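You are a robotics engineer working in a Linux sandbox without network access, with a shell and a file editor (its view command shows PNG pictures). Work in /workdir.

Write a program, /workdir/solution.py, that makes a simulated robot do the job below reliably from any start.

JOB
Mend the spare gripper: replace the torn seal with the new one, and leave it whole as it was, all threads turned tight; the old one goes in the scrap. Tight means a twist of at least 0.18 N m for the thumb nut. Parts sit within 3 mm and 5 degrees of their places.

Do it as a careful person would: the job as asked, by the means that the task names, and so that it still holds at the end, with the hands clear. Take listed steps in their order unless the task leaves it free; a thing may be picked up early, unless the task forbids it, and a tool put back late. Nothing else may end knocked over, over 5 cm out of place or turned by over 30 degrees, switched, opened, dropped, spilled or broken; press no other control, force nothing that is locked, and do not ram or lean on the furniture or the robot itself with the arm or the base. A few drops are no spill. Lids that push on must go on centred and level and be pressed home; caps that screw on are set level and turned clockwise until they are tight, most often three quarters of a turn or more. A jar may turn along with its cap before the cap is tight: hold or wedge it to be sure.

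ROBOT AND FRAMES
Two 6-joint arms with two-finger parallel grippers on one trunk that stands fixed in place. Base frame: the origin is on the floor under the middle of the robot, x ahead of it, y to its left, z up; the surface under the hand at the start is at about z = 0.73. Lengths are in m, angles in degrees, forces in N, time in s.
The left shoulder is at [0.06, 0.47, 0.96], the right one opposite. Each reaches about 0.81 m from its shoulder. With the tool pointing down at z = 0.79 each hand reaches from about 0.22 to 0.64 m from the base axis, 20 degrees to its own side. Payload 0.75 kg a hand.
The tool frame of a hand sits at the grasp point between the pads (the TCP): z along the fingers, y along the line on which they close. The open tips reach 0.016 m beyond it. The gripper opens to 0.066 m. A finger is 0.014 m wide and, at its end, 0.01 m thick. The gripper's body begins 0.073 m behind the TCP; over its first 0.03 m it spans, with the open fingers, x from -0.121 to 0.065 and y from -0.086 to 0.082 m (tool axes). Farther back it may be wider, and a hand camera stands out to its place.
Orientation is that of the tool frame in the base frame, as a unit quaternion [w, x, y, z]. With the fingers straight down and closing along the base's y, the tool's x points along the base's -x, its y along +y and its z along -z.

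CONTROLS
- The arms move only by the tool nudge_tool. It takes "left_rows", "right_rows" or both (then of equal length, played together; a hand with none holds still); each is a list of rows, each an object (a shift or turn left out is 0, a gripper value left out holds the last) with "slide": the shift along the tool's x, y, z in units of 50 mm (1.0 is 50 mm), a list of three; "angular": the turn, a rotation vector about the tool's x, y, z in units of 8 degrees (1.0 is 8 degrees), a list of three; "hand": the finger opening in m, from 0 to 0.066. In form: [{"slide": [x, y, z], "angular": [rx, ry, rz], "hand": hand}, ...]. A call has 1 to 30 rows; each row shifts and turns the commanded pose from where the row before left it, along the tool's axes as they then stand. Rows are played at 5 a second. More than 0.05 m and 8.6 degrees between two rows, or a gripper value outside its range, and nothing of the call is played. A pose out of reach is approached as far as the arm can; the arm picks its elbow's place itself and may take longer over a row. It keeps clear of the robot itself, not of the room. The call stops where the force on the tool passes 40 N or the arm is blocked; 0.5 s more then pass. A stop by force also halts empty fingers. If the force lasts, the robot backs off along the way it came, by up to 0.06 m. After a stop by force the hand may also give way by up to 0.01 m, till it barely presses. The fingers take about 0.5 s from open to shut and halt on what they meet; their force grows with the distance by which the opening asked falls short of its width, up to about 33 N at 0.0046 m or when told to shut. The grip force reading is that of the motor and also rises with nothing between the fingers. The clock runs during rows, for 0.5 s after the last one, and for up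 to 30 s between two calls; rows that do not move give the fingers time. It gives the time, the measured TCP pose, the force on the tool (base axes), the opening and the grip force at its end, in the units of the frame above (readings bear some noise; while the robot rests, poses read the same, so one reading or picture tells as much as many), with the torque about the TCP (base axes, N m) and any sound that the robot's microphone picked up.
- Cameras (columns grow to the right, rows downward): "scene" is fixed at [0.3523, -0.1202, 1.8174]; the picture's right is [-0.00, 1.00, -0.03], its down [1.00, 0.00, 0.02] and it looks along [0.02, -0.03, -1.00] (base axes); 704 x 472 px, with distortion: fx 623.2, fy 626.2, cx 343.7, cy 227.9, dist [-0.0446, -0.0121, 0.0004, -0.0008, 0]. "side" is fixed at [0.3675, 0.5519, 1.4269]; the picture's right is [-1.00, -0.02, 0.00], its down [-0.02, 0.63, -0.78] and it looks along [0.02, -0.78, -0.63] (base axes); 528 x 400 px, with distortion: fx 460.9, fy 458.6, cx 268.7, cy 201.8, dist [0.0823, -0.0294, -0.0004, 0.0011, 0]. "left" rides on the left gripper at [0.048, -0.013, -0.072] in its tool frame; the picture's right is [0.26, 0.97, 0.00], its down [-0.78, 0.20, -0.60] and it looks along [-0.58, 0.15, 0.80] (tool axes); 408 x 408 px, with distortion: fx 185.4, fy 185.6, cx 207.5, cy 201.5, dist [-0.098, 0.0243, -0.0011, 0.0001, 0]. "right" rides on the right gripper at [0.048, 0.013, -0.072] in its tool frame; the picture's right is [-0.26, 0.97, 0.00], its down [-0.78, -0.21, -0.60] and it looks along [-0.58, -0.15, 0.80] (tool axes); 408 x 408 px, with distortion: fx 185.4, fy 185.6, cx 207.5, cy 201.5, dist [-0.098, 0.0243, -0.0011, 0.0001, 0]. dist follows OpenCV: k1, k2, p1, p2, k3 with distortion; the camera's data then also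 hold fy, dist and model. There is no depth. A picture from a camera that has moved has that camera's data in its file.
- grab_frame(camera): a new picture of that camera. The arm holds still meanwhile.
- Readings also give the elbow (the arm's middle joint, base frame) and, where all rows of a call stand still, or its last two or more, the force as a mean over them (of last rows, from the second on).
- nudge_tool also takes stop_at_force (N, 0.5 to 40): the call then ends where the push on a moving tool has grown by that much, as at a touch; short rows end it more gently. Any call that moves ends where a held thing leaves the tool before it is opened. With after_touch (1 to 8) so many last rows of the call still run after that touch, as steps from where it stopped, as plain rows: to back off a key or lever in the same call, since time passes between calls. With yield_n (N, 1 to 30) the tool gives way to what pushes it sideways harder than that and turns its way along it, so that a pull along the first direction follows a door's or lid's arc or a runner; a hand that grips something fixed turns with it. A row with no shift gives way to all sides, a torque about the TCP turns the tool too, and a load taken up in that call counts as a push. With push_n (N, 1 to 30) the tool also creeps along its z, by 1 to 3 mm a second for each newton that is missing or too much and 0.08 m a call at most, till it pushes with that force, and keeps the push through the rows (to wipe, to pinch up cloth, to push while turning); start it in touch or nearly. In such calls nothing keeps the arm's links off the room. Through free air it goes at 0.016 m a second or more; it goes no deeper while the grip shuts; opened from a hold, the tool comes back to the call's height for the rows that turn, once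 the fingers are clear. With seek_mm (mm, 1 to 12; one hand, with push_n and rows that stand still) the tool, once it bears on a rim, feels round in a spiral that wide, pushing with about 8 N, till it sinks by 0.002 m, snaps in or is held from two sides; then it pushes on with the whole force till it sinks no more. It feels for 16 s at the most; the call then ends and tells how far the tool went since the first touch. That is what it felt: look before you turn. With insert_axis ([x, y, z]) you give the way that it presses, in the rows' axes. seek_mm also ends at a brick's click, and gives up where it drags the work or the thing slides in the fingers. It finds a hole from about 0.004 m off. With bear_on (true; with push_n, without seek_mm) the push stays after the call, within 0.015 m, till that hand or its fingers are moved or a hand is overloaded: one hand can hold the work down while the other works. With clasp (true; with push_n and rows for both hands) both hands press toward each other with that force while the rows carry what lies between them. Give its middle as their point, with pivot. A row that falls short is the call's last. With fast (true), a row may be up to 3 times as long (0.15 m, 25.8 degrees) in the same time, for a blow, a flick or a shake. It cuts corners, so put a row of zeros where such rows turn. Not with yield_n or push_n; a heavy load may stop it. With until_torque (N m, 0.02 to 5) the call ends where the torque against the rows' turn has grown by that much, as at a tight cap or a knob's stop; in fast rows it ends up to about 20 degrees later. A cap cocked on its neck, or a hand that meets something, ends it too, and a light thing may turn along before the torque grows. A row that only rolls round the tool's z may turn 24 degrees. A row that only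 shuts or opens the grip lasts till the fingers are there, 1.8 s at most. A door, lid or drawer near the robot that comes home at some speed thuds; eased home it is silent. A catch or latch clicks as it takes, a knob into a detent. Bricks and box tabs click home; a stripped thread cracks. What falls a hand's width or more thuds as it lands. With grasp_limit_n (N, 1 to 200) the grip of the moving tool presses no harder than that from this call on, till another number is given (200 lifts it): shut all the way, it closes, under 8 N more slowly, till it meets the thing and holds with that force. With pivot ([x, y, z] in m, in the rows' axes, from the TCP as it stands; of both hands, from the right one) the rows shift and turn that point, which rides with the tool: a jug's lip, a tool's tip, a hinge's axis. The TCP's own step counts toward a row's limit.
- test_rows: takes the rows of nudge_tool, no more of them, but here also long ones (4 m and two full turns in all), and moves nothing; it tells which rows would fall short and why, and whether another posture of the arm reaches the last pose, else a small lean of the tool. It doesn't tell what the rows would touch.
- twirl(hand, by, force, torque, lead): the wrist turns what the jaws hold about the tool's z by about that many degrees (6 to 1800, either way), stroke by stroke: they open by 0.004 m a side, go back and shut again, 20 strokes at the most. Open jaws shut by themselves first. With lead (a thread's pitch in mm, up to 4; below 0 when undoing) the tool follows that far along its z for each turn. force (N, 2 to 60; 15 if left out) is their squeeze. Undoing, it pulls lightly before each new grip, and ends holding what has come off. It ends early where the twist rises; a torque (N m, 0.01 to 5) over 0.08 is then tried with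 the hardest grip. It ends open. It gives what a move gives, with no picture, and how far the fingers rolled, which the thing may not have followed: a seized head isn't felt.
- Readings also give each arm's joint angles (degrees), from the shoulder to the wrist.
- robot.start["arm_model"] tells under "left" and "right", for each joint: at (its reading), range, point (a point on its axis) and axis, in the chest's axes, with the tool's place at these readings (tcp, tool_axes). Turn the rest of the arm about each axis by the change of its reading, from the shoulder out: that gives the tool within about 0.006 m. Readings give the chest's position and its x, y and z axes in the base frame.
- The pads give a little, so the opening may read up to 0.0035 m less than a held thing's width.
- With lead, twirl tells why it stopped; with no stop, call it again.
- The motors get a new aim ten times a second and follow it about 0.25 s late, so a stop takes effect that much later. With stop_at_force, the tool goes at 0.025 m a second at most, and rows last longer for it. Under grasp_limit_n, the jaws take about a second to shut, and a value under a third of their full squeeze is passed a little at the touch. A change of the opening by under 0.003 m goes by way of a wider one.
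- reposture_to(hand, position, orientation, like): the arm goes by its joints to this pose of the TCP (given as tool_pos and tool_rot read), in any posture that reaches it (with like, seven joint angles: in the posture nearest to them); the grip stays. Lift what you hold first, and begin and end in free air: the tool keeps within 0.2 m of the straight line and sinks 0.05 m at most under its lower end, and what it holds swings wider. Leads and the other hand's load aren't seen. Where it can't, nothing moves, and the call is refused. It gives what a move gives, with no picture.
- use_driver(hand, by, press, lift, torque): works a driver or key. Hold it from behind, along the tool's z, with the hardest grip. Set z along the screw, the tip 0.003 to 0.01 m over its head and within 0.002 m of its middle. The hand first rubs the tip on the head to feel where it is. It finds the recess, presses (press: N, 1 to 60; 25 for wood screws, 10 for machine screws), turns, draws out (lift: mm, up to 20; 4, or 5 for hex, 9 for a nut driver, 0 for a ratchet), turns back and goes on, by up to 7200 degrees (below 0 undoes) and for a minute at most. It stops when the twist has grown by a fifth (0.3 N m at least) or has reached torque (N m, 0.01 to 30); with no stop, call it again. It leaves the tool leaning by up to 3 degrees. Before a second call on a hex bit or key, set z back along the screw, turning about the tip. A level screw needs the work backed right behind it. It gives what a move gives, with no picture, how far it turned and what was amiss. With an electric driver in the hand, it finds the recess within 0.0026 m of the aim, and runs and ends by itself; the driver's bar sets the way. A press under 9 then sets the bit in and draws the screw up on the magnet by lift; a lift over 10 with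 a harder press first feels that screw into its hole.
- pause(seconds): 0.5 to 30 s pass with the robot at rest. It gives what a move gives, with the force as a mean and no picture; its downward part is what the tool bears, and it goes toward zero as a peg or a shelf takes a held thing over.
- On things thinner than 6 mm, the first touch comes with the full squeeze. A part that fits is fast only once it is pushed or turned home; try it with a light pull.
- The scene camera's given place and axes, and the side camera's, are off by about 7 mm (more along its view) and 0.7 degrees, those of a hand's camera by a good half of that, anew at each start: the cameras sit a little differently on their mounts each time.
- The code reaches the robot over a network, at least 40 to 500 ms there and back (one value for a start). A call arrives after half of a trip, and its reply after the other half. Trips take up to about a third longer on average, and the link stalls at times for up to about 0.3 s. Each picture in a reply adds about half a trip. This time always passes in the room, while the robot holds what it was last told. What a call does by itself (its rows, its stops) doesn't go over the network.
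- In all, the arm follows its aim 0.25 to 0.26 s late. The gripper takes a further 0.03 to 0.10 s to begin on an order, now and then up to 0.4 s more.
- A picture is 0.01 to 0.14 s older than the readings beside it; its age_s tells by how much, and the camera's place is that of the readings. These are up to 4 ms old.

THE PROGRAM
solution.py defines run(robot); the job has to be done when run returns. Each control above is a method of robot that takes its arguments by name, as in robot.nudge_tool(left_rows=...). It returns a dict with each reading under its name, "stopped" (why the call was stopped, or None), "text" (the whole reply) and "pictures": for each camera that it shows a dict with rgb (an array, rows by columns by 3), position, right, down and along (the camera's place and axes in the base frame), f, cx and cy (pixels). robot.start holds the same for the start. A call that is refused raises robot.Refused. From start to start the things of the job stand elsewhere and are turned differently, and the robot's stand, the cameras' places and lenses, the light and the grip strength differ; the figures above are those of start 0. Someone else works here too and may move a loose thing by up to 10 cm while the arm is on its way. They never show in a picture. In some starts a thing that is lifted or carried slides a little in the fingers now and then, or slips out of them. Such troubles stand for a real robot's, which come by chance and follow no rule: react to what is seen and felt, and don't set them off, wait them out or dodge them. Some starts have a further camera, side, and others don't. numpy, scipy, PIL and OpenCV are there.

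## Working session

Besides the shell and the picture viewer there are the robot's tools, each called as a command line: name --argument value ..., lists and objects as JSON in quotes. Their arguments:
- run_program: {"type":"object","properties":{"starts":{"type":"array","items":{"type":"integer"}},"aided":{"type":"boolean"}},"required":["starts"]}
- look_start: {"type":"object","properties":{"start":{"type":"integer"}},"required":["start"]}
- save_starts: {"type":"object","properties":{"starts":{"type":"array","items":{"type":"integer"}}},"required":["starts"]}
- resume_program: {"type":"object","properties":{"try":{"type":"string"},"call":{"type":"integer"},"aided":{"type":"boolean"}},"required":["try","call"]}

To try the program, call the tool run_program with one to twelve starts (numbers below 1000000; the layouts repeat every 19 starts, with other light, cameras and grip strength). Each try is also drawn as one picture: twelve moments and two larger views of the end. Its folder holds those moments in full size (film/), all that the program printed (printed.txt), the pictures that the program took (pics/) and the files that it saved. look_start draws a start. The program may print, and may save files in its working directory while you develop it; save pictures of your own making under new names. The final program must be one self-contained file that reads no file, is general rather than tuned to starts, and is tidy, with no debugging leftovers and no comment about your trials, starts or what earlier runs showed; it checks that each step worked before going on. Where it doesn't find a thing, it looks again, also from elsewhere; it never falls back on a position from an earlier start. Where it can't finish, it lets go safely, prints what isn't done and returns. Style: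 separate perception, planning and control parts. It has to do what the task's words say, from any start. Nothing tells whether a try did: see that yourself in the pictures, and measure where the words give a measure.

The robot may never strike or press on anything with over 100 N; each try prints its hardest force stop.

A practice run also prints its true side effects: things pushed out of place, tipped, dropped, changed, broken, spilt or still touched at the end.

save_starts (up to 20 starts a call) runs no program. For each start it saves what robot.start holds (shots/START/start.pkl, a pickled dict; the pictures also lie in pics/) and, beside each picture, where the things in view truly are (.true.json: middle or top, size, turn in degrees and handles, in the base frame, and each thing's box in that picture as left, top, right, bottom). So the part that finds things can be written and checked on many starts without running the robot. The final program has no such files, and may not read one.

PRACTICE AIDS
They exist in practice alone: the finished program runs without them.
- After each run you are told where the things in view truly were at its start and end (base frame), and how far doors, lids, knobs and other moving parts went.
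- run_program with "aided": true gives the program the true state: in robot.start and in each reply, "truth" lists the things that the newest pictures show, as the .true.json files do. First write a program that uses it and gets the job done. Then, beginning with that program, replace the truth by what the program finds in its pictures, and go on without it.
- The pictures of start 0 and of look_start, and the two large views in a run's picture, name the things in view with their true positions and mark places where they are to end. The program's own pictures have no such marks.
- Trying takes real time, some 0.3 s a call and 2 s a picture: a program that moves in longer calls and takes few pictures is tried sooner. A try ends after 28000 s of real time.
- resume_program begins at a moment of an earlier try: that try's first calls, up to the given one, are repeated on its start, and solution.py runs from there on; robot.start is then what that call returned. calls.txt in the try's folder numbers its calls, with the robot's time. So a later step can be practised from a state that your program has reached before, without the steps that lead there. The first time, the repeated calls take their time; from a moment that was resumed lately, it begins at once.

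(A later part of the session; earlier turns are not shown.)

```bash
cd /workdir && cat src/f_planning.py
```

```text
# ----------------------------------------------------------------------------
# Planning: grasps, places and routes that keep clear of everything
# ----------------------------------------------------------------------------

SIDE = 0.62                                              # the arms keep within this far of the robot's middle
PLATFORM = box(0.2, 0.8, 0, 0.885, (-0.007, 0))
BOUNDS = [PLATFORM, *(box(1, 0.2, 0, 2, (0, side * (SIDE + 0.2))) for side in (1, -1))]
WRIST = np.concatenate([
    lattice(mm(*range(-45, 41, 12)), mm(*range(-88, 89, 11)), mm(-69)),
    lattice(mm(*range(-125, -45, 11)), mm(*range(-30, 31, 12)), mm(-69)),
    lattice(mm(46, 58, 70), mm(*range(-30, 31, 12)), mm(-62)),
    lattice(mm(-125, 70), mm(-30, -10, 10, 30), mm(-85, -105, -125)),
    lattice(mm(-45, -15, 15, 40), mm(-88, 88), mm(-85, -105)),
    lattice(mm(-45, 0, 45), mm(-45, 0, 45), mm(-140, -170, -200, -230))])


@lru_cache(64)
def hand_points(opening):
    """Points all over the hand, in the tool's frame."""
    jaws = []
    for z in np.arange(16, -70, -7):
        low, high, thick = (np.interp(-z, [-16, 15, 33, 60], values)
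                            for values in ([-7, -13, -19, -28], [8, 14.5, 18, 22], [10, 15, 24, 36]))
        across = opening / 2 + np.linspace(0, thick, 3) * MM
        jaws.append(lattice(np.linspace(low, high, 3) * MM, np.r_[across, -across], [z * MM]))
    return np.concatenate([*jaws, WRIST])


def thing_points(kind):
    """Points all over the box round a thing, in its own frame."""
    low, high = kind.hull.min(0), kind.hull.max(0)
    return lattice(*(np.linspace(a, b, 2 + int((b - a) / (11 * MM))) for a, b in zip(low, high)))


def loaded_points(arm, opening):
    """Points all over a hand and what it holds, in the tool's frame."""
    load = [apply(arm.held.T, thing_points(arm.held.thing.kind))] if arm.held else []
    return np.concatenate([hand_points(opening), *load])


class Terrain:
    """How high everything on the bench reaches over each cell of the map, with a margin all round."""

    def __init__(self, bench, without=None, margin=3.5 * MM):
        self.level = bench.level
        low, raised = np.zeros((2, *MAP_SHAPE), np.float32)
        if bench.tray.loose is not None:
            paint(low, map_pixels(apply(bench.where(bench.tray), TRAY_BOTTOM)), TRAY_FLOOR, 0)
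        for corners in sorted([*BOUNDS, *bench.solids(without)], key=lambda corners: corners[:, 2].max()):
            paint(raised if corners[:, 2].min() > self.level + BODY_UNDER - MM else low, map_pixels(corners),
                  corners[:, 2].max() - self.level + 0.75 * margin, margin)
        self.floor, self.roof = np.maximum(bench.strange, low), BODY_UNDER - margin
        self.height = np.maximum(self.floor, raised)
        self.empty, self.airy = (cv2.distanceTransform(np.uint8(free), cv2.DIST_L2, 5) * CELL
                                 for free in (bench.bare & (self.height == 0), self.height < 70 * MM))

    def clearance(self, T, points):
        points = apply(T, points)
        return (points[:, 2] - self.level - self.height[cells(points)]).min()

    def room(self, T, points):
        """Like clearance, but the points may also lie under the spare gripper's body."""
        points = apply(T, points)
        z, where = points[:, 2] - self.level, cells(points)
        return np.maximum(z - self.height[where], np.minimum(z - self.floor[where], self.roof - z)).min()

    def grounded(self, kind, T):
        """The pose let down or raised on to the table or the tray's floor, if it is near that."""
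        floor = self.level + min(self.floor[cells(apply(T, kind.middle))], TRAY_FLOOR)
        height = apply(T, kind.hull)[:, 2].min() - floor
        return shift(z=-height) @ T if height < 5 * MM else T


class Grasp:
    """A pose of the tool in a thing's frame. It may be taken `spare` less deep; `ready` ones suit the seat."""

    def __init__(self, centre, closing, approach, lean, depth, spare, width, cost, ready):
        approach = rot(np.array(closing) * lean * DEG) @ approach
        self.T = pose(centre + (depth - TIP_REACH) * approach, np.c_[np.cross(closing, approach), closing, approach])
        self.spare, self.width, self.cost, self.ready = spare, width, cost, ready
        self.opening, self.release = min(OPEN, width + 20 * MM), min(OPEN, width + 10 * MM)


DOWN = (0, 0, -1)
LEANS = (0, 12, 20, 28, 35, 42, 49, 55, 66, 78, 90, 102, 114, 125, 131, 138, 145, 152, 166, 180)


def lean_cost(lean):
    """Askew grasps cost more, and most of all those that cannot stand a thing upright or tip an upturned one over."""
    return 0.08 * (lean > 0) + 0.001 * min(lean, 50) + 0.15 * (55 < lean < 125 or lean > 145)


def slab_grasps(kind):
    width, thick = np.ptp(kind.hull, axis=0)[[0, 2]]
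    return [Grasp(mm(0, along, 0), (side, 0, 0), DOWN, lean, depth, depth + thick - 5 * MM, width,
                  0.004 * abs(along) + 0.005 * abs(lean) - 8 * depth, abs(along) <= 20 and abs(lean) <= 20)
            for along in (0, 10, -10, 20, -20, 35, -35, 50, -50, 64, -64) for lean in range(-50, 51, 10)
            for depth in (mm(3.5) if kind is PLATE else mm(3.5, 9)) for side in (1, -1)]


def nut_grasps():
    """By the rim or, on one that lies on its side, by the two faces."""
    rim = [Grasp(mm(0, 0, 10), (side, 0, 0), DOWN, -side * lean, 8 * MM, 9 * MM, 24.5 * MM, lean_cost(lean), lean == 0)
           for lean in LEANS for side in (1, -1) if lean or side > 0]
    return rim + [Grasp(mm(0, 0, 8), (0, 0, side), (0, -1, 0), 0, 8 * MM, 6 * MM, NUT_HIGH, 0.45, False)
                  for side in (1, -1)]


def finger_grasps():
    """By the blade or the socket, across the finger's width or its thickness."""
    grasps = []
    for side in (1, -1):
        wide, thin = (side, 0, 0), (0, side, 0)
        for lean in [way * lean for lean in LEANS for way in (1, -1) if lean or way > 0]:
            best = mm(0, -3, 45), wide, 8, 19.5, 0.25 * (side > 0 and lean == 0), lean == 0
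            for centre, closing, depth, width, cost, ready in (
                    best, (mm(0, -6, 62), wide, 6, 19.5, 0.3, False), (mm(0, -4, 44), thin, 5, 16, 0.4, False),
                    (mm(0, 0, 18), wide, 5, 25.5, 0.3, False), (mm(0, 0, 18), thin, 5, 24, 0.3, False)):
                grasps.append(Grasp(centre, closing, DOWN, lean, depth * MM, 6.5 * MM, width * MM,
                                    cost + lean_cost(abs(lean)), ready))
    return grasps


GRASPS = {kind: sorted(grasps, key=lambda grasp: grasp.cost) for kind, grasps in [
    (NUT, nut_grasps()), (FINGER, finger_grasps()),
    *((kind, slab_grasps(kind)) for kind in (PLATE, NEW_SEAL, TORN_SEAL))]}


class Hold:
    """How a hand holds a thing, or is going to: T is the thing's pose in the tool's frame."""

    def __init__(self, thing, grasp, T):
        self.thing, self.grasp, self.T = thing, grasp, T


class Plan:
    """Which arm takes the thing from its place with the tool where, and at which pose it lets it go."""

    def __init__(self, arm, hold, place, tool, goal, cost):
        self.arm, self.hold, self.place, self.tool, self.goal, self.cost = arm, hold, place, tool, goal, cost
        self.final = False


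def backed(T, distance):
    return T @ shift(z=-distance)


def hover_height(hold):
    """How far back from a grasp the finger tips are clear of the thing."""
    return min(TIP_REACH - apply(hold.T, hold.thing.kind.hull)[:, 2].min() + 30 * MM, 70 * MM)


def strain(arm, T):
    """A cost for how near a pose comes to the arm's limits; infinite beyond them."""
    room = arm.linkage.room(arm.linkage.angles(T) - arm.calibration.offsets(arm.side))
    return np.inf if room < 3 * DEG else 0.12 * max(0.0, 1 - room / (20 * DEG))


def forearm_clear(arm, T, terrain):
    elbow, wrist = arm.linkage.chain(arm.linkage.angles(T))[1][2:4]
    girth = mm(0, 0, -45) + lattice(mm(-35, 0, 35), mm(-35, 0, 35), [0])
    return terrain.clearance(np.eye(4), (np.linspace(elbow, wrist, 14)[:, None] + girth).reshape(-1, 3)) > 0


def roll_of(arm, T):
    return arm.linkage.angles(T)[5]


def points_down(T):
    """Whether a pose of the tool is steep enough to work with."""
    return T[2, 2] < -np.cos(56 * DEG) and abs(T[2, 1]) < np.sin(40 * DEG)


def grasps_for(kind, rest):
    """The grasps with which a thing can be laid down in that rest."""
    return [grasp for grasp in GRASPS[kind] if points_down(rest @ grasp.T)]


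def ready_grasps(kind, bound=np.inf):
    return [grasp for grasp in GRASPS[kind] if grasp.ready and grasp.cost <= bound]


def feasible_grasps(arm, thing, place, terrain, grasps):
    """Those of the grasps that this arm can make on a thing at this place, as (cost, tool pose, hold)."""
    for grasp in grasps:
        for alike in thing.kind.alike if thing.kind is NUT else [np.eye(4)]:
            T = place @ alike @ grasp.T
            if not points_down(T):
                continue
            points = hand_points(grasp.opening)
            short = max(0.0, 0.5 * MM - terrain.room(T, points)) / -T[2, 2]
            if short > grasp.spare:
                continue
            cost = grasp.cost + max(strain(arm, T), strain(arm, backed(T, 45 * MM)))
            if cost == np.inf:
                continue
            T = backed(T, short)
            hold = Hold(thing, grasp, inv(T) @ place @ alike)
            if (all(terrain.room(backed(T, back), points) > 0 for back in mm(0, 15, 30)) and
                    terrain.clearance(backed(T, hover_height(hold)), points) > 0 and forearm_clear(arm, T, terrain)):
                repeats = sum(np.linalg.norm(gap(T, other)[3:]) < 25 * DEG for other in thing.tried)
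                yield cost + 16 * short + 0.15 * repeats, T, hold


def askew(hold, goal):
    """Where the hand would have to lean far, a small thing is let go tilted and drops into place."""
    kind, T = hold.thing.kind, goal @ inv(hold.T)
    lean, most = np.arcsin(T[2, 0]), {NUT: 20 * DEG, FINGER: 12 * DEG}.get(kind, 0)
    angle = np.clip(lean - np.clip(lean, -38 * DEG, 27 * DEG), -most, most)
    if not angle:
        return goal
    tilted = T @ turn(y=-angle) @ hold.T
    move = apply(goal, kind.middle) - apply(tilted, kind.middle)
    return shift(*move[:2], apply(goal, kind.hull)[:, 2].min() - apply(tilted, kind.hull)[:, 2].min()) @ tilted


def best_goal(arm, hold, start, goals, terrain, bound=np.inf):
    """The cheapest of the goals (cost, pose) at which the hand can let the thing go, and its cost."""
    best, back, roll = None, inv(hold.T), roll_of(arm, start)
    points = hand_points(hold.grasp.release)
    for cost, goal in goals:
        if cost >= bound:
            break
        if not points_down(goal @ back):
            continue
        goal = askew(hold, goal)
        T = goal @ back
        cost += strain(arm, T) + 0.04 * abs(roll_of(arm, T) - roll)
        if cost < bound and strain(arm, backed(T, 45 * MM)) < np.inf:
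            short = max(0.0, -terrain.clearance(T, points))
            T, cost = shift(z=short) @ T, cost + 6 * short + 60 * max(short - 4.5 * MM, 0)
            if (short < 9 * MM and cost < bound and terrain.clearance(backed(T, 30 * MM), points) > 0 and
                    forearm_clear(arm, T, terrain)):
                best, bound = shift(z=short) @ goal, cost
    return best, bound


def plan_transfer(arm, thing, place, goals, terrain, grasps):
    """The cheapest pair of a grasp and a goal, or None."""
    plan = None
    for cost, T, hold in feasible_grasps(arm, thing, place, terrain, grasps) if goals else ():
        bound = plan.cost if plan else np.inf
        if hold.grasp.cost + goals[0][0] + 0.05 >= bound:
            break
        cost += 0.02 * abs(roll_of(arm, T) - arm.q[5])
        goal, rest = best_goal(arm, hold, T, goals, terrain, bound - cost)
        if goal is not None and cost + rest < bound:
            plan = Plan(arm, hold, place, T, goal, cost + rest)
    return plan


def seat_goals(bench, thing):
    return [(0.0, bench.stand @ bench.seat_of(thing) @ alike) for alike in thing.kind.alike]


def tray_goals(bench):
    """Poses for a seal in the tray: flat in its middle if the hand has room there."""
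    goals = [(0.01 * abs(x) + 0.003 * abs(y) + 0.02 * abs(tilt),
              bench.where(bench.tray) @ shift(x * MM, y * MM, TRAY_FLOOR) @ TORN_SEAL.resting((0, tilt)) @ alike)
             for x in (0, 5, -5) for y in (0, 14, -14) for tilt in (0, 8, -8, 16, -16, 24, -24)
             for alike in TORN_SEAL.alike]
    return sorted(goals, key=lambda goal: goal[0])


def distance_to_lane(points, start, end):
    lane = end - start
    part = np.clip(np.sum((points - start) * lane, -1) / (np.sum(lane * lane, -1) + 1e-9), 0, 1)
    return np.linalg.norm(points - start - part[..., None] * lane, axis=-1)


def spot_costs(bench, thing, spots, near):
    """Spots cost more the longer the ways to and from them are, and the more they are in other things' ways."""
    kind, home = thing.kind, bench.stand[:2, 3]
    out = np.linalg.norm(spots - home, axis=1)
    cost = (0.5 if kind.slab else 0.25) * (out + np.linalg.norm(spots - near[:2], axis=1)) + np.maximum(out - 0.33, 0)
    for other in bench.things:
        for place in (None if other.seated else bench.where(other), other.spot) if other is not thing else ():
            if place is not None:
                there, sizes = place[:2, 3], np.minimum([kind.radius, other.kind.radius], 0.06)
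                tall = (kind is FINGER) != (other.kind is FINGER)
                away = np.minimum(distance_to_lane(spots, home, there), distance_to_lane(there, home, spots))
                cost += (2 if tall else 0.5) * np.maximum(sizes.max() + 35 * MM - away, 0)
                apart = sizes.sum() + (80 if tall and (kind.slab or other.kind.slab) else 45) * MM
                cost += 6 * np.maximum(apart - np.linalg.norm(spots - there, axis=1), 0)
    return cost


def table_goals(bench, thing, worker, arm, terrain, rest, near):
    """Poses on the bare table that the arm reaches, and from which the worker can take the thing on."""
    kind, roomy = thing.kind, Terrain(bench, thing, 10 * MM)
    onward = ready_grasps(kind, 0.04) if rest[2, 2] > 0.9 else grasps_for(kind, kind.rests[int(rest[2, 2] < -0.9)])
    spots = lattice(*(np.arange(low, high, 0.01) for low, high in zip(MAP_LOW, MAP_HIGH)), [bench.level])
    reach = np.max([np.linalg.norm((spots - each.linkage.shoulder)[:, :2], axis=1) for each in (worker, arm)], 0)
    usable = (terrain.empty[cells(spots)] > (35 if kind.slab else 25) * MM) & (reach < 0.6)
    spots, reach = spots[usable], reach[usable]
    costs = spot_costs(bench, thing, spots[:, :2], near) + np.maximum(reach - 0.48, 0) + 6 * np.maximum(reach - 0.54, 0)
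    for room, wanted in ((terrain.empty, 55 * MM), (terrain.airy, 115 * MM)):
        costs += 3 * np.maximum(wanted - room[cells(spots)], 0)
    turns = [turn(z=yaw * DEG) @ rest for yaw in range(0, 360, 15 if kind.slab else 30)]
    footprints = np.array([apply(T, thing_points(kind)) for T in turns])
    goals, tried = [], np.zeros((0, 3))
    for k in np.argsort(costs):
        if sum(cost < costs[k] + 0.1 for cost, _ in goals) > 90 or len(tried) > 120:
            break
        if np.all(np.linalg.norm(tried - spots[k], axis=1) > 19 * MM):
            tried = np.r_[tried, spots[k:k + 1]]
            for j in np.flatnonzero(terrain.empty[cells(spots[k] + footprints)].min(1) > 12 * MM):
                goal = shift(*spots[k]) @ turns[j]
                again = (extra + cost for ground, extra in ((roomy, 0), (terrain, 0.3))
                         for cost, _, _ in feasible_grasps(worker, thing, goal, ground, onward) if cost < 0.45)
                goals += [(costs[k] + cost, goal) for cost in islice(again, 1)]
    return sorted(goals, key=lambda goal: goal[0])


def plan_move(bench, arms, thing, destination):
    """The next move toward the destination: straight there, or else to the table for a better grasp."""
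    worker, kind, terrain = arms[0], thing.kind, Terrain(bench, thing)
    place = bench.where(thing) if thing.seated else terrain.grounded(kind, bench.where(thing))
    if destination != "table":
        goals, grasps = ((seat_goals(bench, thing), ready_grasps(kind)) if destination == "seat" else
                         (tray_goals(bench), GRASPS[kind]))
        plan = plan_transfer(worker, thing, place, goals, terrain, grasps)
        if plan:
            plan.final = True
            return plan
    for rest in kind.rests:
        grasps, plans = grasps_for(kind, rest), []
        for arm in arms:
            if any(feasible_grasps(arm, thing, place, terrain, grasps)):
                goals = table_goals(bench, thing, worker, arm, terrain, rest, place[:3, 3])
                plans.append(plan_transfer(arm, thing, place, goals, terrain, grasps))
        if any(plans):
            return min(filter(None, plans), key=lambda plan: plan.cost)
    return None


def adjusted(bench, plan):
    """The plan's grasp on the thing as it is now seen to lie; None if that differs much, or leaves the hand no room."""
    thing = plan.hold.thing
    moved, T = gap(plan.place, bench.where(thing)), bench.where(thing) @ inv(plan.place) @ plan.tool
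    if np.linalg.norm(moved[:3]) > 9 * MM or np.linalg.norm(moved[3:]) > 9 * DEG:
        return None
    level = shift(z=plan.tool[2, 3] - T[2, 3]) @ T
    cramped = Terrain(bench, thing, 1 * MM).room(level, hand_points(plan.hold.grasp.opening)) < -4 * MM
    return None if cramped and not thing.seated else T


def reserve_spots(bench, worker, helper):
    """Keeps the nearest room for the cover plate, and room where the new seal can change hands."""
    for thing, arm in ((bench.seal, helper), (bench.plate, worker)):
        near, terrain = bench.where(thing)[:3, 3], Terrain(bench, thing)
        goals = table_goals(bench, thing, worker, arm, terrain, thing.kind.rests[0], near)
        thing.spot = goals[0][1] if goals else None


def way_out(arm, bench):
    """The shortest level shift that brings a held thing out from under the spare gripper's body, or None."""
    points = apply(inv(bench.stand) @ arm.tool @ arm.held.T, thing_points(arm.held.thing.kind))
    points = points[points[:, 2] < BODY_TOP - 10 * MM]
    if not len(points):
        return None
    outward = np.arctan2(*points.mean(0)[1::-1])
    terrain, hand = Terrain(bench), hand_points(arm.width)
    for distance in np.arange(0, 0.1, 3 * MM):
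        for angle in outward + np.array([0, 20, -20, 40, -40, 60, -60]) * DEG:
            away = distance * rot((0, 0, angle))[:, 0]
            if np.all(np.abs(points + away)[:, :2] < PLATE.hull.max(0)[:2] + 9 * MM, 1).any():
                continue
            move = shift(*bench.stand[:3, :3] @ away)
            if not distance or terrain.clearance(shift(z=6 * MM) @ move @ arm.tool, hand) > -3 * MM:
                return move if distance else None
    return None


def inward(points):
    """The shift along y that brings the points well within the sides of the work space."""
    limit = SIDE - 8 * MM
    return max(-limit - points[:, 1].min(), 0) + min(limit - points[:, 1].max(), 0)


def route(arm, goal, terrain, points, margin):
    """Poses that lead to the goal as low as they can, drawn taut over whatever is in the way."""
    track = [arm.tool, *trace(arm.tool, goal, arm.angles_for, 12 * MM)]
    aside = [0, *(inward(apply(T, points)) for T in track[1:-1]), 0]
    track = [shift(y=y) @ T for y, T in zip(aside, track)]
    heights = [min(T[2, 3] + max(0.0, margin - terrain.clearance(T, points)),
                   max(track[0][2, 3], goal[2, 3], terrain.level + 0.27 - (points @ T[2, :3]).min())) for T in track]
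    poses, here = [], 0
    while True:
        poses.append(shift(z=heights[here] - track[here][2, 3]) @ track[here])
        if here == len(track) - 1:
            return poses
        ahead = 1 + np.flatnonzero([*aside[here + 1:-1], 1])[0]
        slopes = (np.array(heights[here + 1:][:ahead]) - heights[here]) / np.arange(1, ahead + 1)
        here += 1 + np.flatnonzero(slopes > slopes.max() - 0.1 * MM)[-1]


def viewpoint(arm, target, height, terrain, yaw=0.0):
    """A pose from which the hand's camera has a point in sight: over it, or as near as the arm gets. Or None."""
    outward = unit(target[:2] - arm.linkage.shoulder[:2])
    facing, points = np.arctan2(outward[1], outward[0]), loaded_points(arm, OPEN)
    for back in np.arange(0, 0.26, 0.03):
        T = upright((*(target[:2] - back * outward), terrain.level + height), yaw + facing * min(back / 0.09, 1)) @ FLIP
        T = shift(z=np.clip(30 * MM - terrain.clearance(T, points), 0, max(0.33 - height, 0))) @ T
        if strain(arm, T) < 0.06 and terrain.clearance(T, points) > 20 * MM:
            return T
    return None


def search_pattern(centre, stand):
    """Looks that cover the spare gripper and ever wider rings round a point, as (target, height, yaw, radius)."""
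    def ring(radius, angles):
        targets = [centre + radius * rot((0, 0, angle * DEG))[:, 0] for angle in angles]
        return np.maximum(targets, (PLATFORM[:, 0].max() + 0.03, -SIDE, 0))

    angles = np.array([180, 60, -60, 120, -120, 0])
    return [(centre, 0.2, 0, 0.12), (centre, 0.2, 90, 0.15), (stand, 0.27, 0, 0.12), (centre, 0.2, -90, 0.15),
            *((target, 0.2, 0, 0.15) for target in ring(0.11, angles)),
            *((target, 0.28, 0, 0.2) for target in ring(0.22, angles)),
            *((target, 0.15, angle / 2, 0.15) for target, angle in zip(ring(0.08, angles - 30), angles - 30)),
            *((target, 0.24, 45, 0.2) for target in ring(0.33, range(0, 360, 40)))]


def home_of(arm):
    return upright((0.3, 0.75 * arm.linkage.shoulder[1], TABLE + 0.32)) @ FLIP
```

```bash
cd /workdir && cat t45.py | head -60; cat t40.py; cat src/e_kinematics.py
```

```text
import sys,glob,numpy as np
import solution as S
from calls import U
class R: pass
np.set_printoptions(precision=1,suppress=True)
out=[]
for d in sorted(glob.glob('runs/039_start*')+glob.glob('runs/041_start*')):
    try: job=S._load(d+'/ck_08.pkl',R())[1]
    except Exception: continue
    a=job.arms[0];log=[e for e in U(open(d+'/log.pkl','rb')).load() if e[0]=='nudge_tool']
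    for n,kw,r in log:
        if r['stopped'] and 'torque' in r['stopped']:
            q=a.linkage.angles(S.reading_pose(r,a.side));T=a.linkage.tool(q);C=a.linkage.tool(a.friction.aim(q))
            out.append(np.r_[(T[:3,3]-C[:3,3])*1e3,np.degrees(S.rotvec(T[:3,:3]@C[:3,:3].T))]);break
out=np.array(out);print('model reading - relaxed command: mean',out.mean(0),'sd',out.std(0));print(out[:,2])
import pickle,glob,sys,numpy as np,os,re
from calls import U
def wrapd(a): return (a+180)%360-180
def series(d):
    L=open(d+'/dev.txt').read().split('\n')
    out=[];tot=0;tw=[];last=None;first=None
    for l in L:
        m=re.search(r'roll (-?\d+) q5 (-?\d+) twist (-?[\d.]+).* w ([\d.]+)',l)
        if not m: continue
        a,q,t,w=int(m[1]),int(m[2]),float(m[3]),float(m[4])
        n=int(l.split()[0])
        if last is not None and n-last>12 and tot:
            out.append((first,last,tot,tw));tot=0;tw=[];first=None
        last=n
        if a>0:
            if first is None: first=n;pq=-155
            if q<pq-20: pq=-155
            tot+=q-pq;pq=q
            if a<=3: tw.append(t)
    if tot: out.append((first,last,tot,tw))
    return out
res=[]
for d in sorted(glob.glob('runs/04[1-9]_start*')):
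    if not os.path.exists(d+'/log.pkl') or not os.path.exists(d+'/dev.txt'): continue
    try: log=U(open(d+'/log.pkl','rb')).load()
    except Exception as e: continue
    rows=[];c=0
    for name,kw,r in log:
        if name in('nudge_tool','grab_frame','pause','reposture_to','twirl','test_rows'): c+=1
        if isinstance(r,dict) and r.get('truth') and name in('grab_frame','start'):
            rows.append((c,[t for t in r['truth'] if t['name']=='thumb nut']))
    if not rows or d[5:8] in('020','026','027','028','029','030','031','035','036','037','038'): continue
    for first,last,tot,tw in series(d):
        b=[x for x in rows if x[0]<first];a=[x for x in rows if x[0]>last]
        if not a or not b: continue
        nb=[t for t in b[-1][1] if .872<t['centre'][2]<.88]
        if not nb: print(d,first,'no placed nut',tot);continue
        t=nb[0];na=[u for u in a[0][1] if np.linalg.norm(np.subtract(u['centre'],t['centre']))<.012]
        if not na: continue
        u=na[0]
        print(d[5:].ljust(12),first,'z %.3f->%.3f'%(t['centre'][2],u['centre'][2]),'tilt',t['tilt'],'d yaw %4d'%wrapd(u['yaw']-t['yaw']),'wrist %.2f'%(tot/360),'tw %.2f'%(max(tw) if tw else -1),len(tw))


# ----------------------------------------------------------------------------
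# Planning: the arms' geometry
# ----------------------------------------------------------------------------

def about_y(angle):
    c, s = np.cos(angle), np.sin(angle)
    return np.array([[c, 0, s], [0, 1, 0], [-s, 0, c]])


def about_z(angle):
    c, s = np.cos(angle), np.sin(angle)
    return np.array([[c, -s, 0], [s, c, 0], [0, 0, 1]])


class Linkage:
    """An arm's six angles: waist, shoulder (from upright), elbow, forearm roll, wrist bend and wrist roll."""

    def __init__(self, model, chest):
        points, tcp = apply(chest, model["point"]), apply(chest, model["tcp"])
        self.shoulder = points[1]
        self.upper, self.fore, self.hand = np.linalg.norm(np.diff([*points[[1, 3, 5]], tcp], axis=0), axis=1)
        axes = Rotation.from_matrix(chest[:3, :3] @ np.array(model["tool_axes"]).T).as_matrix()
        joints = [0, 1, 3, 4, 5, 6]
        zero = self.angles(pose(tcp, axes)) - np.array(model["at"])[joints] * DEG
        self.limits = np.array(model["range"])[joints] * DEG + (zero * [0, 1, 1, 0, 1, 0])[:, None]

    def chain(self, q):
        """The tool's pose, and a point on and the direction of each joint's axis."""
        waist = about_z(q[0])
        upper, fore = waist @ about_y(q[1]), waist @ about_y(q[1] + q[2])
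        rolled = fore @ about_z(q[3])
        tool = rolled @ about_y(q[4]) @ about_z(q[5])
        elbow = self.shoulder + self.upper * upper[:, 2]
        wrist = elbow + self.fore * fore[:, 2]
        points = np.array([self.shoulder, self.shoulder, elbow, wrist, wrist, wrist])
        axes = np.array([waist[:, 2], waist[:, 1], waist[:, 1], fore[:, 2], rolled[:, 1], tool[:, 2]])
        return pose(wrist + self.hand * tool[:, 2], tool), points, axes

    def tool(self, q):
        return self.chain(q)[0]

    def jacobian(self, q, point=None):
        T, points, axes = self.chain(q)
        return np.r_[np.cross(axes, (T[:3, 3] if point is None else point) - points).T, axes.T]

    def angles(self, T):
        """The elbow-up angles for a pose of the tool; the arm is stretched out if that lies too far."""
        x, y, z = T[:3, 3] - self.hand * T[:3, 2] - self.shoulder
        waist, out = np.arctan2(y, x), np.hypot(x, y)
        cosine = (out * out + z * z - self.upper ** 2 - self.fore ** 2) / (2 * self.upper * self.fore)
        elbow = np.arccos(np.clip(cosine, -1, 1))
        shoulder = np.arctan2(out, z) - np.arctan2(self.fore * np.sin(elbow), self.upper + self.fore * np.cos(elbow))
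        R = (about_z(waist) @ about_y(shoulder + elbow)).T @ T[:3, :3]
        return np.array([waist, shoulder, elbow, np.arctan2(R[1, 2], R[0, 2]),
                         np.arccos(np.clip(R[2, 2], -1, 1)), np.arctan2(R[2, 1], -R[2, 0])])

    def room(self, q):
        """The least angle by which a posture keeps from a joint's stop, a stretched elbow or a straight wrist."""
        stops = np.minimum(q - self.limits[:, 0], self.limits[:, 1] - q).min()
        return min(stops, q[2] - 14 * DEG, q[4] - 14 * DEG, 110 * DEG - abs(q[3]))


def lean_and_yaw(T):
    """Splits a tool's turn into a yaw about the upright and a lean from pointing straight down."""
    axis = np.cross((0, 0, -1), T[:3, 2])
    lean = unit(axis) * np.arctan2(np.linalg.norm(axis), -T[2, 2])
    return lean, yaw_of(turn(*-lean) @ T @ inv(FLIP))


def trace(start, end, angles_for, pace):
    """Poses a row apart on the straight line to the end, rolling the way that the wrist allows."""
    (lean0, yaw0), (lean1, yaw1) = lean_and_yaw(start), lean_and_yaw(end)
    joints = angles_for(end) - angles_for(start)
    spin = joints[0] - joints[5] + wrap(yaw1 - yaw0 - joints[0] + joints[5])
    line = end[:3, 3] - start[:3, 3]
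    count = max(np.linalg.norm(line) / pace, np.hypot(spin, 1.5 * np.linalg.norm(lean1 - lean0)) / (7.8 * DEG))
    return [pose(start[:3, 3] + part * line, rot(lean0 + part * (lean1 - lean0)) @ about_z(yaw0 + part * spin)) @ FLIP
            for part in np.linspace(0, 1, int(np.ceil(count + 1e-9)) + 1)[1:]]


def eased(path):
    """The path smoothed so that it starts and ends gently."""
    padded = np.r_[path[:1], path, path[-1:], path[-1:]]
    return (padded[:-2] + padded[1:-1] + padded[2:]) / 3
```

```bash
cd /workdir && cat src/d_world.py src/d_zeyes.py
```

```text
# ----------------------------------------------------------------------------
# Perception: what lies where on the bench
# ----------------------------------------------------------------------------

CELL = TopView.CELL
MAP_LOW, MAP_HIGH = np.array([0.1, -0.8]), np.array([0.8, 0.8])
MAP_SHAPE = tuple(np.ceil((MAP_HIGH - MAP_LOW) / CELL - 1e-6).astype(int))


def cells(points):
    """Rows and columns of the bench's map under the points."""
    index = np.round((points[..., :2] - MAP_LOW) / CELL).astype(int)
    return np.clip(index[..., 0], 0, MAP_SHAPE[0] - 1), np.clip(index[..., 1], 0, MAP_SHAPE[1] - 1)


def map_pixels(points):
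    return ((points[:, :2] - MAP_LOW) / CELL)[:, ::-1]


def paint(image, pixels, value, margin):
    """Fills the hull of the pixels, grown by the margin."""
    angles = np.arange(8) * np.pi / 4
    grown = np.clip(pixels, -3000, 3000)[:, None] + margin / CELL * np.c_[np.cos(angles), np.sin(angles)]
    cv2.fillConvexPoly(image, cv2.convexHull(np.round(16 * grown.reshape(-1, 2)).astype(np.int32)), value, shift=4)


def covers(corners, point):
    """Whether a convex piece, seen from above, covers a point."""
    return cv2.pointPolygonTest(cv2.convexHull(np.float32(corners[:, :2])), tuple(point[:2]), False) >= 0


class Thing:
    """A loose thing or a part of the spare gripper. `loose` is its pose in the spare gripper's frame, if it is
    known to lie off its seat."""

    def __init__(self, name, kind, seat=None, seated=False):
        self.name, self.kind, self.seat = name, kind, seat
        self.seated = self.fast = seated
        self.turned = NUT_THREAD * (kind is NUT)
        self.loose = self.last_seen = self.spot = None
        self.tried = []


class Bench:
    """The spare gripper, the loose things and the bare table between them."""

    def __init__(self, calibration):
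        self.calibration = calibration
        ends = (1, -1)
        self.fingers = [Thing("finger", FINGER, upright((0, end * POST_Y, PLATE_TOP + MM), (end < 0) * np.pi), True)
                        for end in ends]
        self.nuts = [Thing("thumb nut", NUT, shift(0, end * STUD_Y, PLATE_TOP), True) for end in ends]
        self.plate = Thing("cover plate", PLATE, shift(z=BODY_TOP + SEAL_THICK), True)
        self.torn = Thing("torn seal", TORN_SEAL, shift(z=BODY_TOP), True)
        self.seal = Thing("new seal", NEW_SEAL, shift(z=BODY_TOP))
        self.tray = Thing("scrap tray", TRAY)
        self.things = [*self.fingers, *self.nuts, self.plate, self.torn, self.seal, self.tray]
        self.block = None
        self.seen, self.plain, self.bare, self.inland = np.zeros((4, *MAP_SHAPE), bool)
        self.strange, self.spare_margins = np.zeros(MAP_SHAPE, np.float32), 2

    @property
    def stand(self):
        return self.calibration.stand()

    @property
    def level(self):
        return self.stand[2, 3]

    def seat_of(self, thing):
        """Where a part sits on the spare gripper; a nut that is not screwed down sits on the stud's tip."""
        return shift(z=NUT_TRAVEL * (thing.kind is NUT and not thing.fast)) @ thing.seat

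    def where(self, thing):
        """A thing's pose in the base frame, or None if it is not known."""
        T = self.seat_of(thing) if thing.seated else thing.loose
        return None if T is None else self.stand @ T

    def note(self, thing, T):
        """Takes in where a thing was seen."""
        thing.seated = thing.seat is not None and self.sits(thing, T)
        T = shift(z=self.level - T[2, 3]) @ T if thing is self.tray else T
        thing.loose, thing.last_seen = None if thing.seated else inv(self.stand) @ T, T[:3, 3]
        thing.fast &= thing.seated
        if thing is self.seal and tilt_of(T) < 3 * DEG and abs(T[2, 3] - self.level - BLOCK_HIGH) < 6 * MM:
            self.block = upright((*thing.loose[:2, 3], 0), yaw_of(thing.loose))

    def lose(self, thing, near):
        thing.seated = thing.fast = False
        thing.loose, thing.last_seen, thing.turned = None, near, 0.0

    def sits(self, thing, T):
        """Whether a part at this pose is on its seat."""
        off, kind = inv(self.stand @ self.seat_of(thing)) @ T, thing.kind
        miss = min(np.linalg.norm(apply(off @ alike, kind.hull) - kind.hull, axis=1).max() for alike in kind.alike)
        return miss < (5 if kind.slab else 8) * MM

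    def taken(self, thing, T):
        """Whether a pose is that of the thing's twin, or lies deep in something that is not part of the job."""
        middle = apply(T, thing.kind.middle)
        twins = [self.where(other) for other in self.things if other.kind is thing.kind and other is not thing]
        return self.strange[cells(middle)] > 0.06 or any(
            np.linalg.norm(apply(twin, thing.kind.middle) - middle) < 18 * MM for twin in twins if twin is not None)

    def ground(self, point, without):
        """The level of whatever lies next under a point."""
        tray = [] if self.tray.loose is None else [apply(self.where(self.tray), TRAY_BOTTOM)]
        return max([self.level] + [corners[:, 2].max() for corners in self.solids(without) + tray
                                   if corners[:, 2].max() < point[2] and covers(corners, point)])

    def height_of(self, thing):
        """How far a thing's lowest point is over the table."""
        return apply(self.where(thing), thing.kind.hull)[:, 2].min() - self.level

    def in_tray(self, thing):
        """The share of a thing's corners that lie within the tray's walls."""
        corners = apply(inv(self.where(self.tray)) @ self.where(thing), thing.kind.hull)
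        return np.mean(np.all(np.abs(corners[:, :2]) < TRAY.hull.max(0)[:2] + 2 * MM, 1))

    def assembly(self, without=None):
        """The shape of the spare gripper as it is now."""
        shape = Shape().include(STAND)
        for thing in self.things:
            if thing.seated and thing is not without:
                shape.include(thing.kind.shape, self.seat_of(thing))
        return shape.done()

    def solids(self, without=None):
        """The corners, in the base frame, of each convex piece of what is known to stand on the table."""
        placed = [(self.stand, STAND.corners), (None if self.block is None else self.stand @ self.block, BLOCK)]
        placed += [(self.where(thing), thing.kind.body) for thing in self.things if thing is not without]
        return [apply(T, corners) for T, body in placed if T is not None for corners in body]

    def outlines(self):
        return [*self.solids(), apply(self.where(self.tray), TRAY.hull)]

    def add_view(self, top):
        """Notes where a picture shows the bare table, and where it shows something that is not known."""
        light, colour = top.lab[..., 0], np.hypot(top.lab[..., 1], top.lab[..., 2])
        steep = np.sqrt(np.sum(top.dx ** 2 + top.dy ** 2, 2))
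        near = top.valid & (top.grain < 4.5 * MM)
        known = np.zeros(MAP_SHAPE, np.uint8)
        for corners in self.outlines():
            paint(known, top.project(apply(inv(top.camera), corners)), 1, 12 * MM)
        robot = cv2.dilate(cv2.morphologyEx(np.uint8(light < 36), cv2.MORPH_OPEN, disc(3)), disc(5))
        plain = cv2.erode(np.uint8(near & (light > 40) & (colour < 9) & (steep < 1.6)), disc(2))
        _, labels, stats, _ = cv2.connectedComponentsWithStats(cv2.morphologyEx(plain, cv2.MORPH_OPEN, disc(7)))
        wide = stats[:, cv2.CC_STAT_AREA] * CELL ** 2 > 0.09 ** 2
        self.plain |= cv2.dilate(np.uint8(wide[labels] & (labels > 0)), disc(2)) > 0
        self.seen |= cv2.erode(np.uint8(near), disc(3)).astype(bool) & (known == 0) & (robot == 0)
        labels = cv2.connectedComponents(np.uint8(self.plain | (known > 0)))[1]
        self.bare |= self.plain & (labels == np.bincount(labels[self.plain], minlength=1).argmax())

    def chart(self, tops):
        """Maps the table. Right beside the known things it is taken to be bare, though they hide or shade it."""
        for top in tops:
            self.add_view(top)
        self.strange = self.strange_heights()
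        inland, beside = np.zeros((2, *MAP_SHAPE), np.uint8)
        if self.bare.any():
            paint(inland, np.argwhere(self.bare)[::7, ::-1], 1, 0)
        for corners in self.outlines():
            paint(beside, map_pixels(corners), 1, 35 * MM)
        self.inland = cv2.erode(inland, disc(15 * MM / CELL)) > 0
        self.bare |= self.inland & (beside > 0) & (self.strange == 0)

    def shun(self, point):
        """Nothing is to be put down near this point any more."""
        near = np.zeros(MAP_SHAPE, np.uint8)
        paint(near, map_pixels(point[None]), 1, 20 * MM)
        self.bare &= near == 0

    def pare(self):
        """Gives up some of the margin by which the strange things were at first taken to be larger than they look."""
        if self.spare_margins:
            self.strange = np.maximum(0.96 * self.strange - 12 * MM, 0)
            self.spare_margins -= 1

    def strange_heights(self):
        """Heights for whatever else covers the table, taken to rise steeply from where the bare table ends."""
        strange = cv2.morphologyEx(np.uint8(self.seen & ~self.bare), cv2.MORPH_OPEN, disc(8))
        strange = cv2.morphologyEx(strange, cv2.MORPH_CLOSE, disc(25)) & ~self.bare
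        depth = cv2.distanceTransform(cv2.dilate(strange, disc(3)), cv2.DIST_L2, 5)
        large = cv2.morphologyEx(strange, cv2.MORPH_OPEN, np.ones((35, 35), np.uint8))
        run = np.cumsum(large, 0, np.float32)
        behind = run - np.maximum.accumulate(np.where(large, 0, run), 0)
        return np.minimum(2.2 * CELL * np.maximum(depth, behind), 0.28)


# ----------------------------------------------------------------------------
# Perception: reading the hands' pictures
# ----------------------------------------------------------------------------

class View:
    """A hand camera's picture, with the arm's angles and the jaws that stand in its way."""

    def __init__(self, arm, data):
        self.arm, self.picture = arm, Picture(data)
        self.q = arm.linkage.angles(self.picture.reported @ inv(arm.given_mount))
        self.jaws = jaws_shape(arm.width)

    @property
    def camera(self):
        return self.arm.calibration.true_tool(self.arm.side, self.q) @ self.arm.mount

    def top(self, level, low=MAP_LOW, high=MAP_HIGH):
        return TopView(self.picture, self.camera, level, low, high)

    def hand(self, with_load=True):
        """What of the hand and its load is in the way, for fit_shape."""
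        tool, held = inv(self.arm.mount), self.arm.held
        load = [(held.thing.kind.shape, tool @ held.T, 2 * MM)] if held and with_load else []
        return [(self.jaws, tool, 1.5 * MM), *load]


def refit(picture, shape, T, covariance, blockers, rounds=2):
    """Fits a shape in rounds of shrinking doubt."""
    fit = None
    for k in range(rounds):
        fit = fit_shape(picture, shape, T, covariance / 3 ** k, blockers)
        if fit is None:
            return None
        T = fit.T
    return fit


def about(point, covariance):
    """A pose covariance whose turns are about a point."""
    return adjoint(shift(*point)) @ covariance @ adjoint(shift(*point)).T


def fit_mount(arm, views):
    """Where the hand's camera truly sits, from the outline of the jaws in its pictures."""
    given = inv(arm.given_mount)
    covariance = adjoint(arm.given_mount) @ spread((3, 3, 6), 0.3) @ adjoint(arm.given_mount).T
    twists = []
    for view in views:
        rough = [fit_shape(view.picture, view.jaws, shift(*offset) @ given, covariance / 2)
                 for offset in lattice(mm(-3.5, 3.5), mm(-3.5, 3.5), mm(-14, -7, 0, 7, 14))]
        fit = max((polish(view.picture, view.jaws, fit.T, given, np.linalg.inv(covariance), ()) for fit in rough),
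                  key=lambda fit: fit.score)
        if fit.match > 0.8:
            twists.append(gap(given, fit.T))
    return inv(given @ step(np.mean(twists, 0))) if twists else arm.given_mount


def tiles_round(centre, radius, level, half=40 * MM):
    steps = np.arange(-np.ceil(radius / half / 2 - 0.5), radius / half / 2 + 0.5) * 2 * half
    return [((centre[0] + x, centre[1] + y, level), half) for x in steps for y in steps
            if np.hypot(x, y) < radius + half and MAP_LOW[0] + 0.05 < centre[0] + x < MAP_HIGH[0]]


def coloured_tiles(top, tiles, colour, height, reach):
    """The tiles near which the picture has the colour, for something that high over them."""
    pixels = np.argwhere(colour(top.lab) & top.valid)[::3, ::-1]
    kept = []
    for centre, half in tiles:
        middle = apply(inv(top.camera), np.add(centre, (0, 0, height)))
        size = (half + reach) * top.K[0, 0] / max(middle[2], 0.02)
        if np.sum(np.abs(pixels - top.project(middle)).max(1) < size) > 6:
            kept.append((centre, half))
    return kept


def distinct(poses, middle, count):
    """The first few poses that differ from each other."""
    kept = []
    for T in poses:
        if len(kept) < count and all(np.linalg.norm(apply(T, middle) - apply(other, middle)) > 12 * MM or
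                                     np.abs(np.abs(np.diag(T.T @ other)[:3]) - 1).max() > 0.05 or
                                     T[:3, 2] @ other[:3, 2] < 0 for other in kept):
            kept.append(T)
    return kept


class Eyes:
    """Keeps the bench and the arms' calibration up to date from the hands' pictures."""

    GOOD, SURE, CLEAR, FEWEST = 0.6, 0.7, 0.8, 18

    def __init__(self, bench):
        self.bench, self.calibration = bench, bench.calibration
        self.found_stand = False

    def sight_stand(self, view):
        """Takes the spare gripper as a landmark, if the picture shows it well."""
        arm, shape = view.arm, self.bench.assembly()
        if not arm.sightings:
            fit = self.sweep_for_stand(view, shape)
        else:
            T, covariance = self.calibration.expect(arm.side, view.q, arm.mount)
            fit = refit(view.picture, shape, T, covariance, view.hand(), 1 + (arm.sightings < 4))
        if fit is None or fit.match < self.GOOD or fit.count < (70 if arm.sightings else 200):
            return False
        if not self.found_stand:
            T = view.camera @ fit.T
            self.calibration.place_stand(upright((*T[:2, 3], TABLE), yaw_of(T)))
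            self.found_stand = True
        self.calibration.update(arm.side, view.q, arm.mount, fit)
        arm.sightings += 1
        return True

    def sweep_for_stand(self, view, shape):
        if self.found_stand:
            tiles = tiles_round(self.bench.stand[:2, 3], 0.08, TABLE)
            yaws = yaw_of(self.bench.stand) + np.arange(-12, 13, 6) * DEG
        else:
            tiles, yaws = tiles_round(view.camera[:2, 3], 0.36, TABLE), np.arange(-90, 90, 6) * DEG
        top = view.top(TABLE)
        tiles = coloured_tiles(top, tiles, is_brass if self.bench.nuts[0].seated else is_pale, PLATE_TOP, STUD_Y)
        poses = sweep(top, shape, [turn(z=yaw) for yaw in yaws], tiles, 3 * MM)
        covariance = about((0, 0, PLATE_TOP), spread((7, 7, 12), 4))
        fits = [refit(view.picture, shape, inv(view.camera) @ T, covariance, view.hand())
                for T in distinct(poses, (0, 0, 0), 4)]
        return max(filter(None, fits), key=lambda fit: fit.score, default=None)

    def blockers(self, view, thing):
        stand = inv(view.camera) @ self.bench.stand
        others = [(other.kind.shape, stand @ other.loose, -1 * MM) for other in self.bench.things
                  if other is not thing and other.loose is not None and other.kind is not TRAY]
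        return [*view.hand(), (self.bench.assembly(thing), stand, -1 * MM), *others]

    def shows(self, view, thing):
        """Whether enough of a thing would be in sight to tell that it is where it is thought to be."""
        T = inv(view.camera) @ self.bench.where(thing)
        return Outline(view.picture, thing.kind.shape, T, self.blockers(view, thing)).weight.sum() > 1.2 * self.FEWEST

    def believable(self, view, kind, fit, blockers, fewest, match):
        """Whether enough of a thing's edges were found, and its colour lies between them."""
        if fit is None or fit.match < match or fit.count < fewest:
            return False
        seen = apply(fit.T, kind.skin)
        seen = seen[view.picture.inside(view.picture.project(seen))]
        for shape, place, margin in blockers:
            seen = seen[~shape.hides(inv(place)[:3, 3], apply(inv(place), seen), margin)]
        if len(seen) < 2:
            return False
        return kind.colour(view.picture.sample(view.picture.lab, view.picture.project(seen))).mean() > kind.share

    def best_of(self, view, thing, poses, covariance, fewest=FEWEST, match=GOOD):
        """The thing's pose, fitted from whichever of the poses the picture bears out best, or None."""
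        blockers, kind = self.blockers(view, thing), thing.kind
        fits = [refit(view.picture, kind.shape, inv(view.camera) @ T, about(kind.middle, covariance), blockers)
                for T in poses]
        fits = [fit for fit in fits if self.believable(view, kind, fit, blockers, fewest, match) and
                not self.bench.taken(thing, view.camera @ fit.T)]
        if not fits:
            return None
        T = tidied(kind, view.camera @ max(fits, key=lambda fit: fit.score).T)
        return T if kind.slab else self.rested(view, thing, T)

    def rested(self, view, thing, T):
        """A small thing's bearing is seen better than its distance: moves it along the sight on to what it lies on."""
        bench, kind = self.bench, thing.kind
        sight, lowest = apply(T, kind.middle) - view.camera[:3, 3], apply(T, kind.hull)[:, 2].min()
        doubt = (25 if kind is NUT else 10) * MM
        slant = sight[:2] / sight[2] * min(1.0, (np.linalg.norm(sight) * sight[2] / 0.007) ** 2)

        def at(level):
            return shift(*slant * (level - lowest), level - lowest) @ T if abs(level - lowest) < doubt else T

        moved = at((bench.stand @ bench.seat_of(thing))[2, 3])
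        if bench.sits(thing, moved):
            return moved
        moved = T
        for _ in range(2):
            moved = at(bench.ground((*apply(moved, kind.middle)[:2], lowest + doubt / 2), thing))
        return moved

    def locate(self, view, thing):
        """The pose of a thing that lies within a few millimetres of where it is thought to be, or None."""
        T = self.bench.where(thing)
        from_above = unit(view.camera[:3, 3] - T[:3, 3])[2] > 0.5
        poses = [T, T @ NUT_REVERSED] if thing.kind is NUT and not thing.seated and from_above else [T]
        return self.best_of(view, thing, poses, spread(4, (1.5, 1.5, 4)))

    def verify(self, view, thing):
        """Notes where exactly a thing lies; false if the view shows that it is not about where it was."""
        if self.bench.height_of(thing) > BODY_UNDER:
            self.sight_stand(view)
        if thing.fast:
            return True
        T = self.locate(view, thing)
        if T is not None:
            self.bench.note(thing, T)
        elif self.shows(view, thing):
            self.bench.lose(thing, self.bench.where(thing)[:3, 3])
            return False
        return True

    def search(self, view, thing, centre, radius, leaning=False, match=GOOD):
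        """The pose of a thing that lies anywhere within the radius, on the table or on the spare gripper, or None."""
        bench, kind = self.bench, thing.kind
        reach = radius + 0.22
        top = view.top(bench.level, np.maximum(centre[:2] - reach, MAP_LOW - 0.1), centre[:2] + reach)
        tiles = tiles_round(centre, radius, bench.level + (7 * MM if kind is NEW_SEAL else 0))
        if thing.last_seen is not None and kind is not TRAY:
            heights = [POST_TOP] if kind.slab else [PLATE_TOP]
            tiles += [(apply(bench.stand, (0, y, z)), 36 * MM) for y in (-40 * MM, 40 * MM) for z in heights]
        tiles = coloured_tiles(top, tiles, kind.colour, 10 * MM, 10 * MM)
        poses = [] if thing.seat is None else [bench.stand @ bench.seat_of(thing)]
        for rest in kind.rests + (kind.leans if leaning else []):
            turns = kind.turned(rest)
            found = (T for T in sweep(top, kind.shape, turns, tiles, 3 * MM) if not bench.taken(thing, T))
            for T in distinct(found, kind.middle, 4 if rest is kind.rests[0] else 2):
                spot = apply(T, kind.middle) - apply(rest, kind.middle)
                poses += [shift(*spot) @ turned for turned in turns] if kind is NUT else [T]
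        fewest = 20 if kind is NUT else min(0.2 * len(kind.shape.point), 70)
        return self.best_of(view, thing, poses, spread((4, 4, 7), 8 if leaning else (2, 2, 4)), fewest,
                            match if kind.slab else self.SURE)

    def sight_tray(self, view):
        """Notes more exactly where the tray stands, if the picture was taken near it."""
        tray = self.bench.tray
        T = self.bench.where(tray)
        if T is not None and np.linalg.norm((view.camera - T)[:2, 3]) < 0.2:
            T = self.search(view, tray, T[:3, 3], 0.03, match=self.CLEAR)
            if T is not None:
                self.bench.note(tray, T)

    def check_hold(self, view):
        """Finds how the held thing sits between the jaws."""
        arm, hold = view.arm, view.arm.held
        kind = hold.thing.kind
        for covariance in (spread((1.5, 1.5, 3), 1.5), spread((4, 4, 6), 7)):
            fit = refit(view.picture, kind.shape, inv(arm.mount) @ hold.T, covariance, view.hand(False), 1)
            if fit and fit.match > self.GOOD:
                T = arm.mount @ fit.T
                straight = kind is NUT and T[:3, 2] @ hold.T[:3, 2] > np.cos(5 * DEG)
                hold.T = pose(T[:3, 3], hold.T[:3, :3]) if straight else T
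                return True
        return False


def tidied(kind, T):
    """The pose set upright if it nearly is. A nut may also lie flat or on its rim, and has its x level."""
    R, axis = T[:3, :3], T[:3, 2]
    if kind is NUT:
        plumb, level = abs(axis[2]) > np.cos(24 * DEG), abs(axis[2]) < np.sin(24 * DEG)
        axis = unit(axis * (not plumb, not plumb, not level))
        across = np.array([1.0, 0, 0]) if plumb else unit(np.cross((0, 0, 1), axis))
        R = np.c_[across, np.cross(axis, across), axis]
    elif tilt_of(T) < (2 if kind.slab else 14) * DEG or kind is TRAY:
        R = rot((0, 0, yaw_of(T)))
    return pose(apply(T, kind.middle) - R @ kind.middle, R)
```

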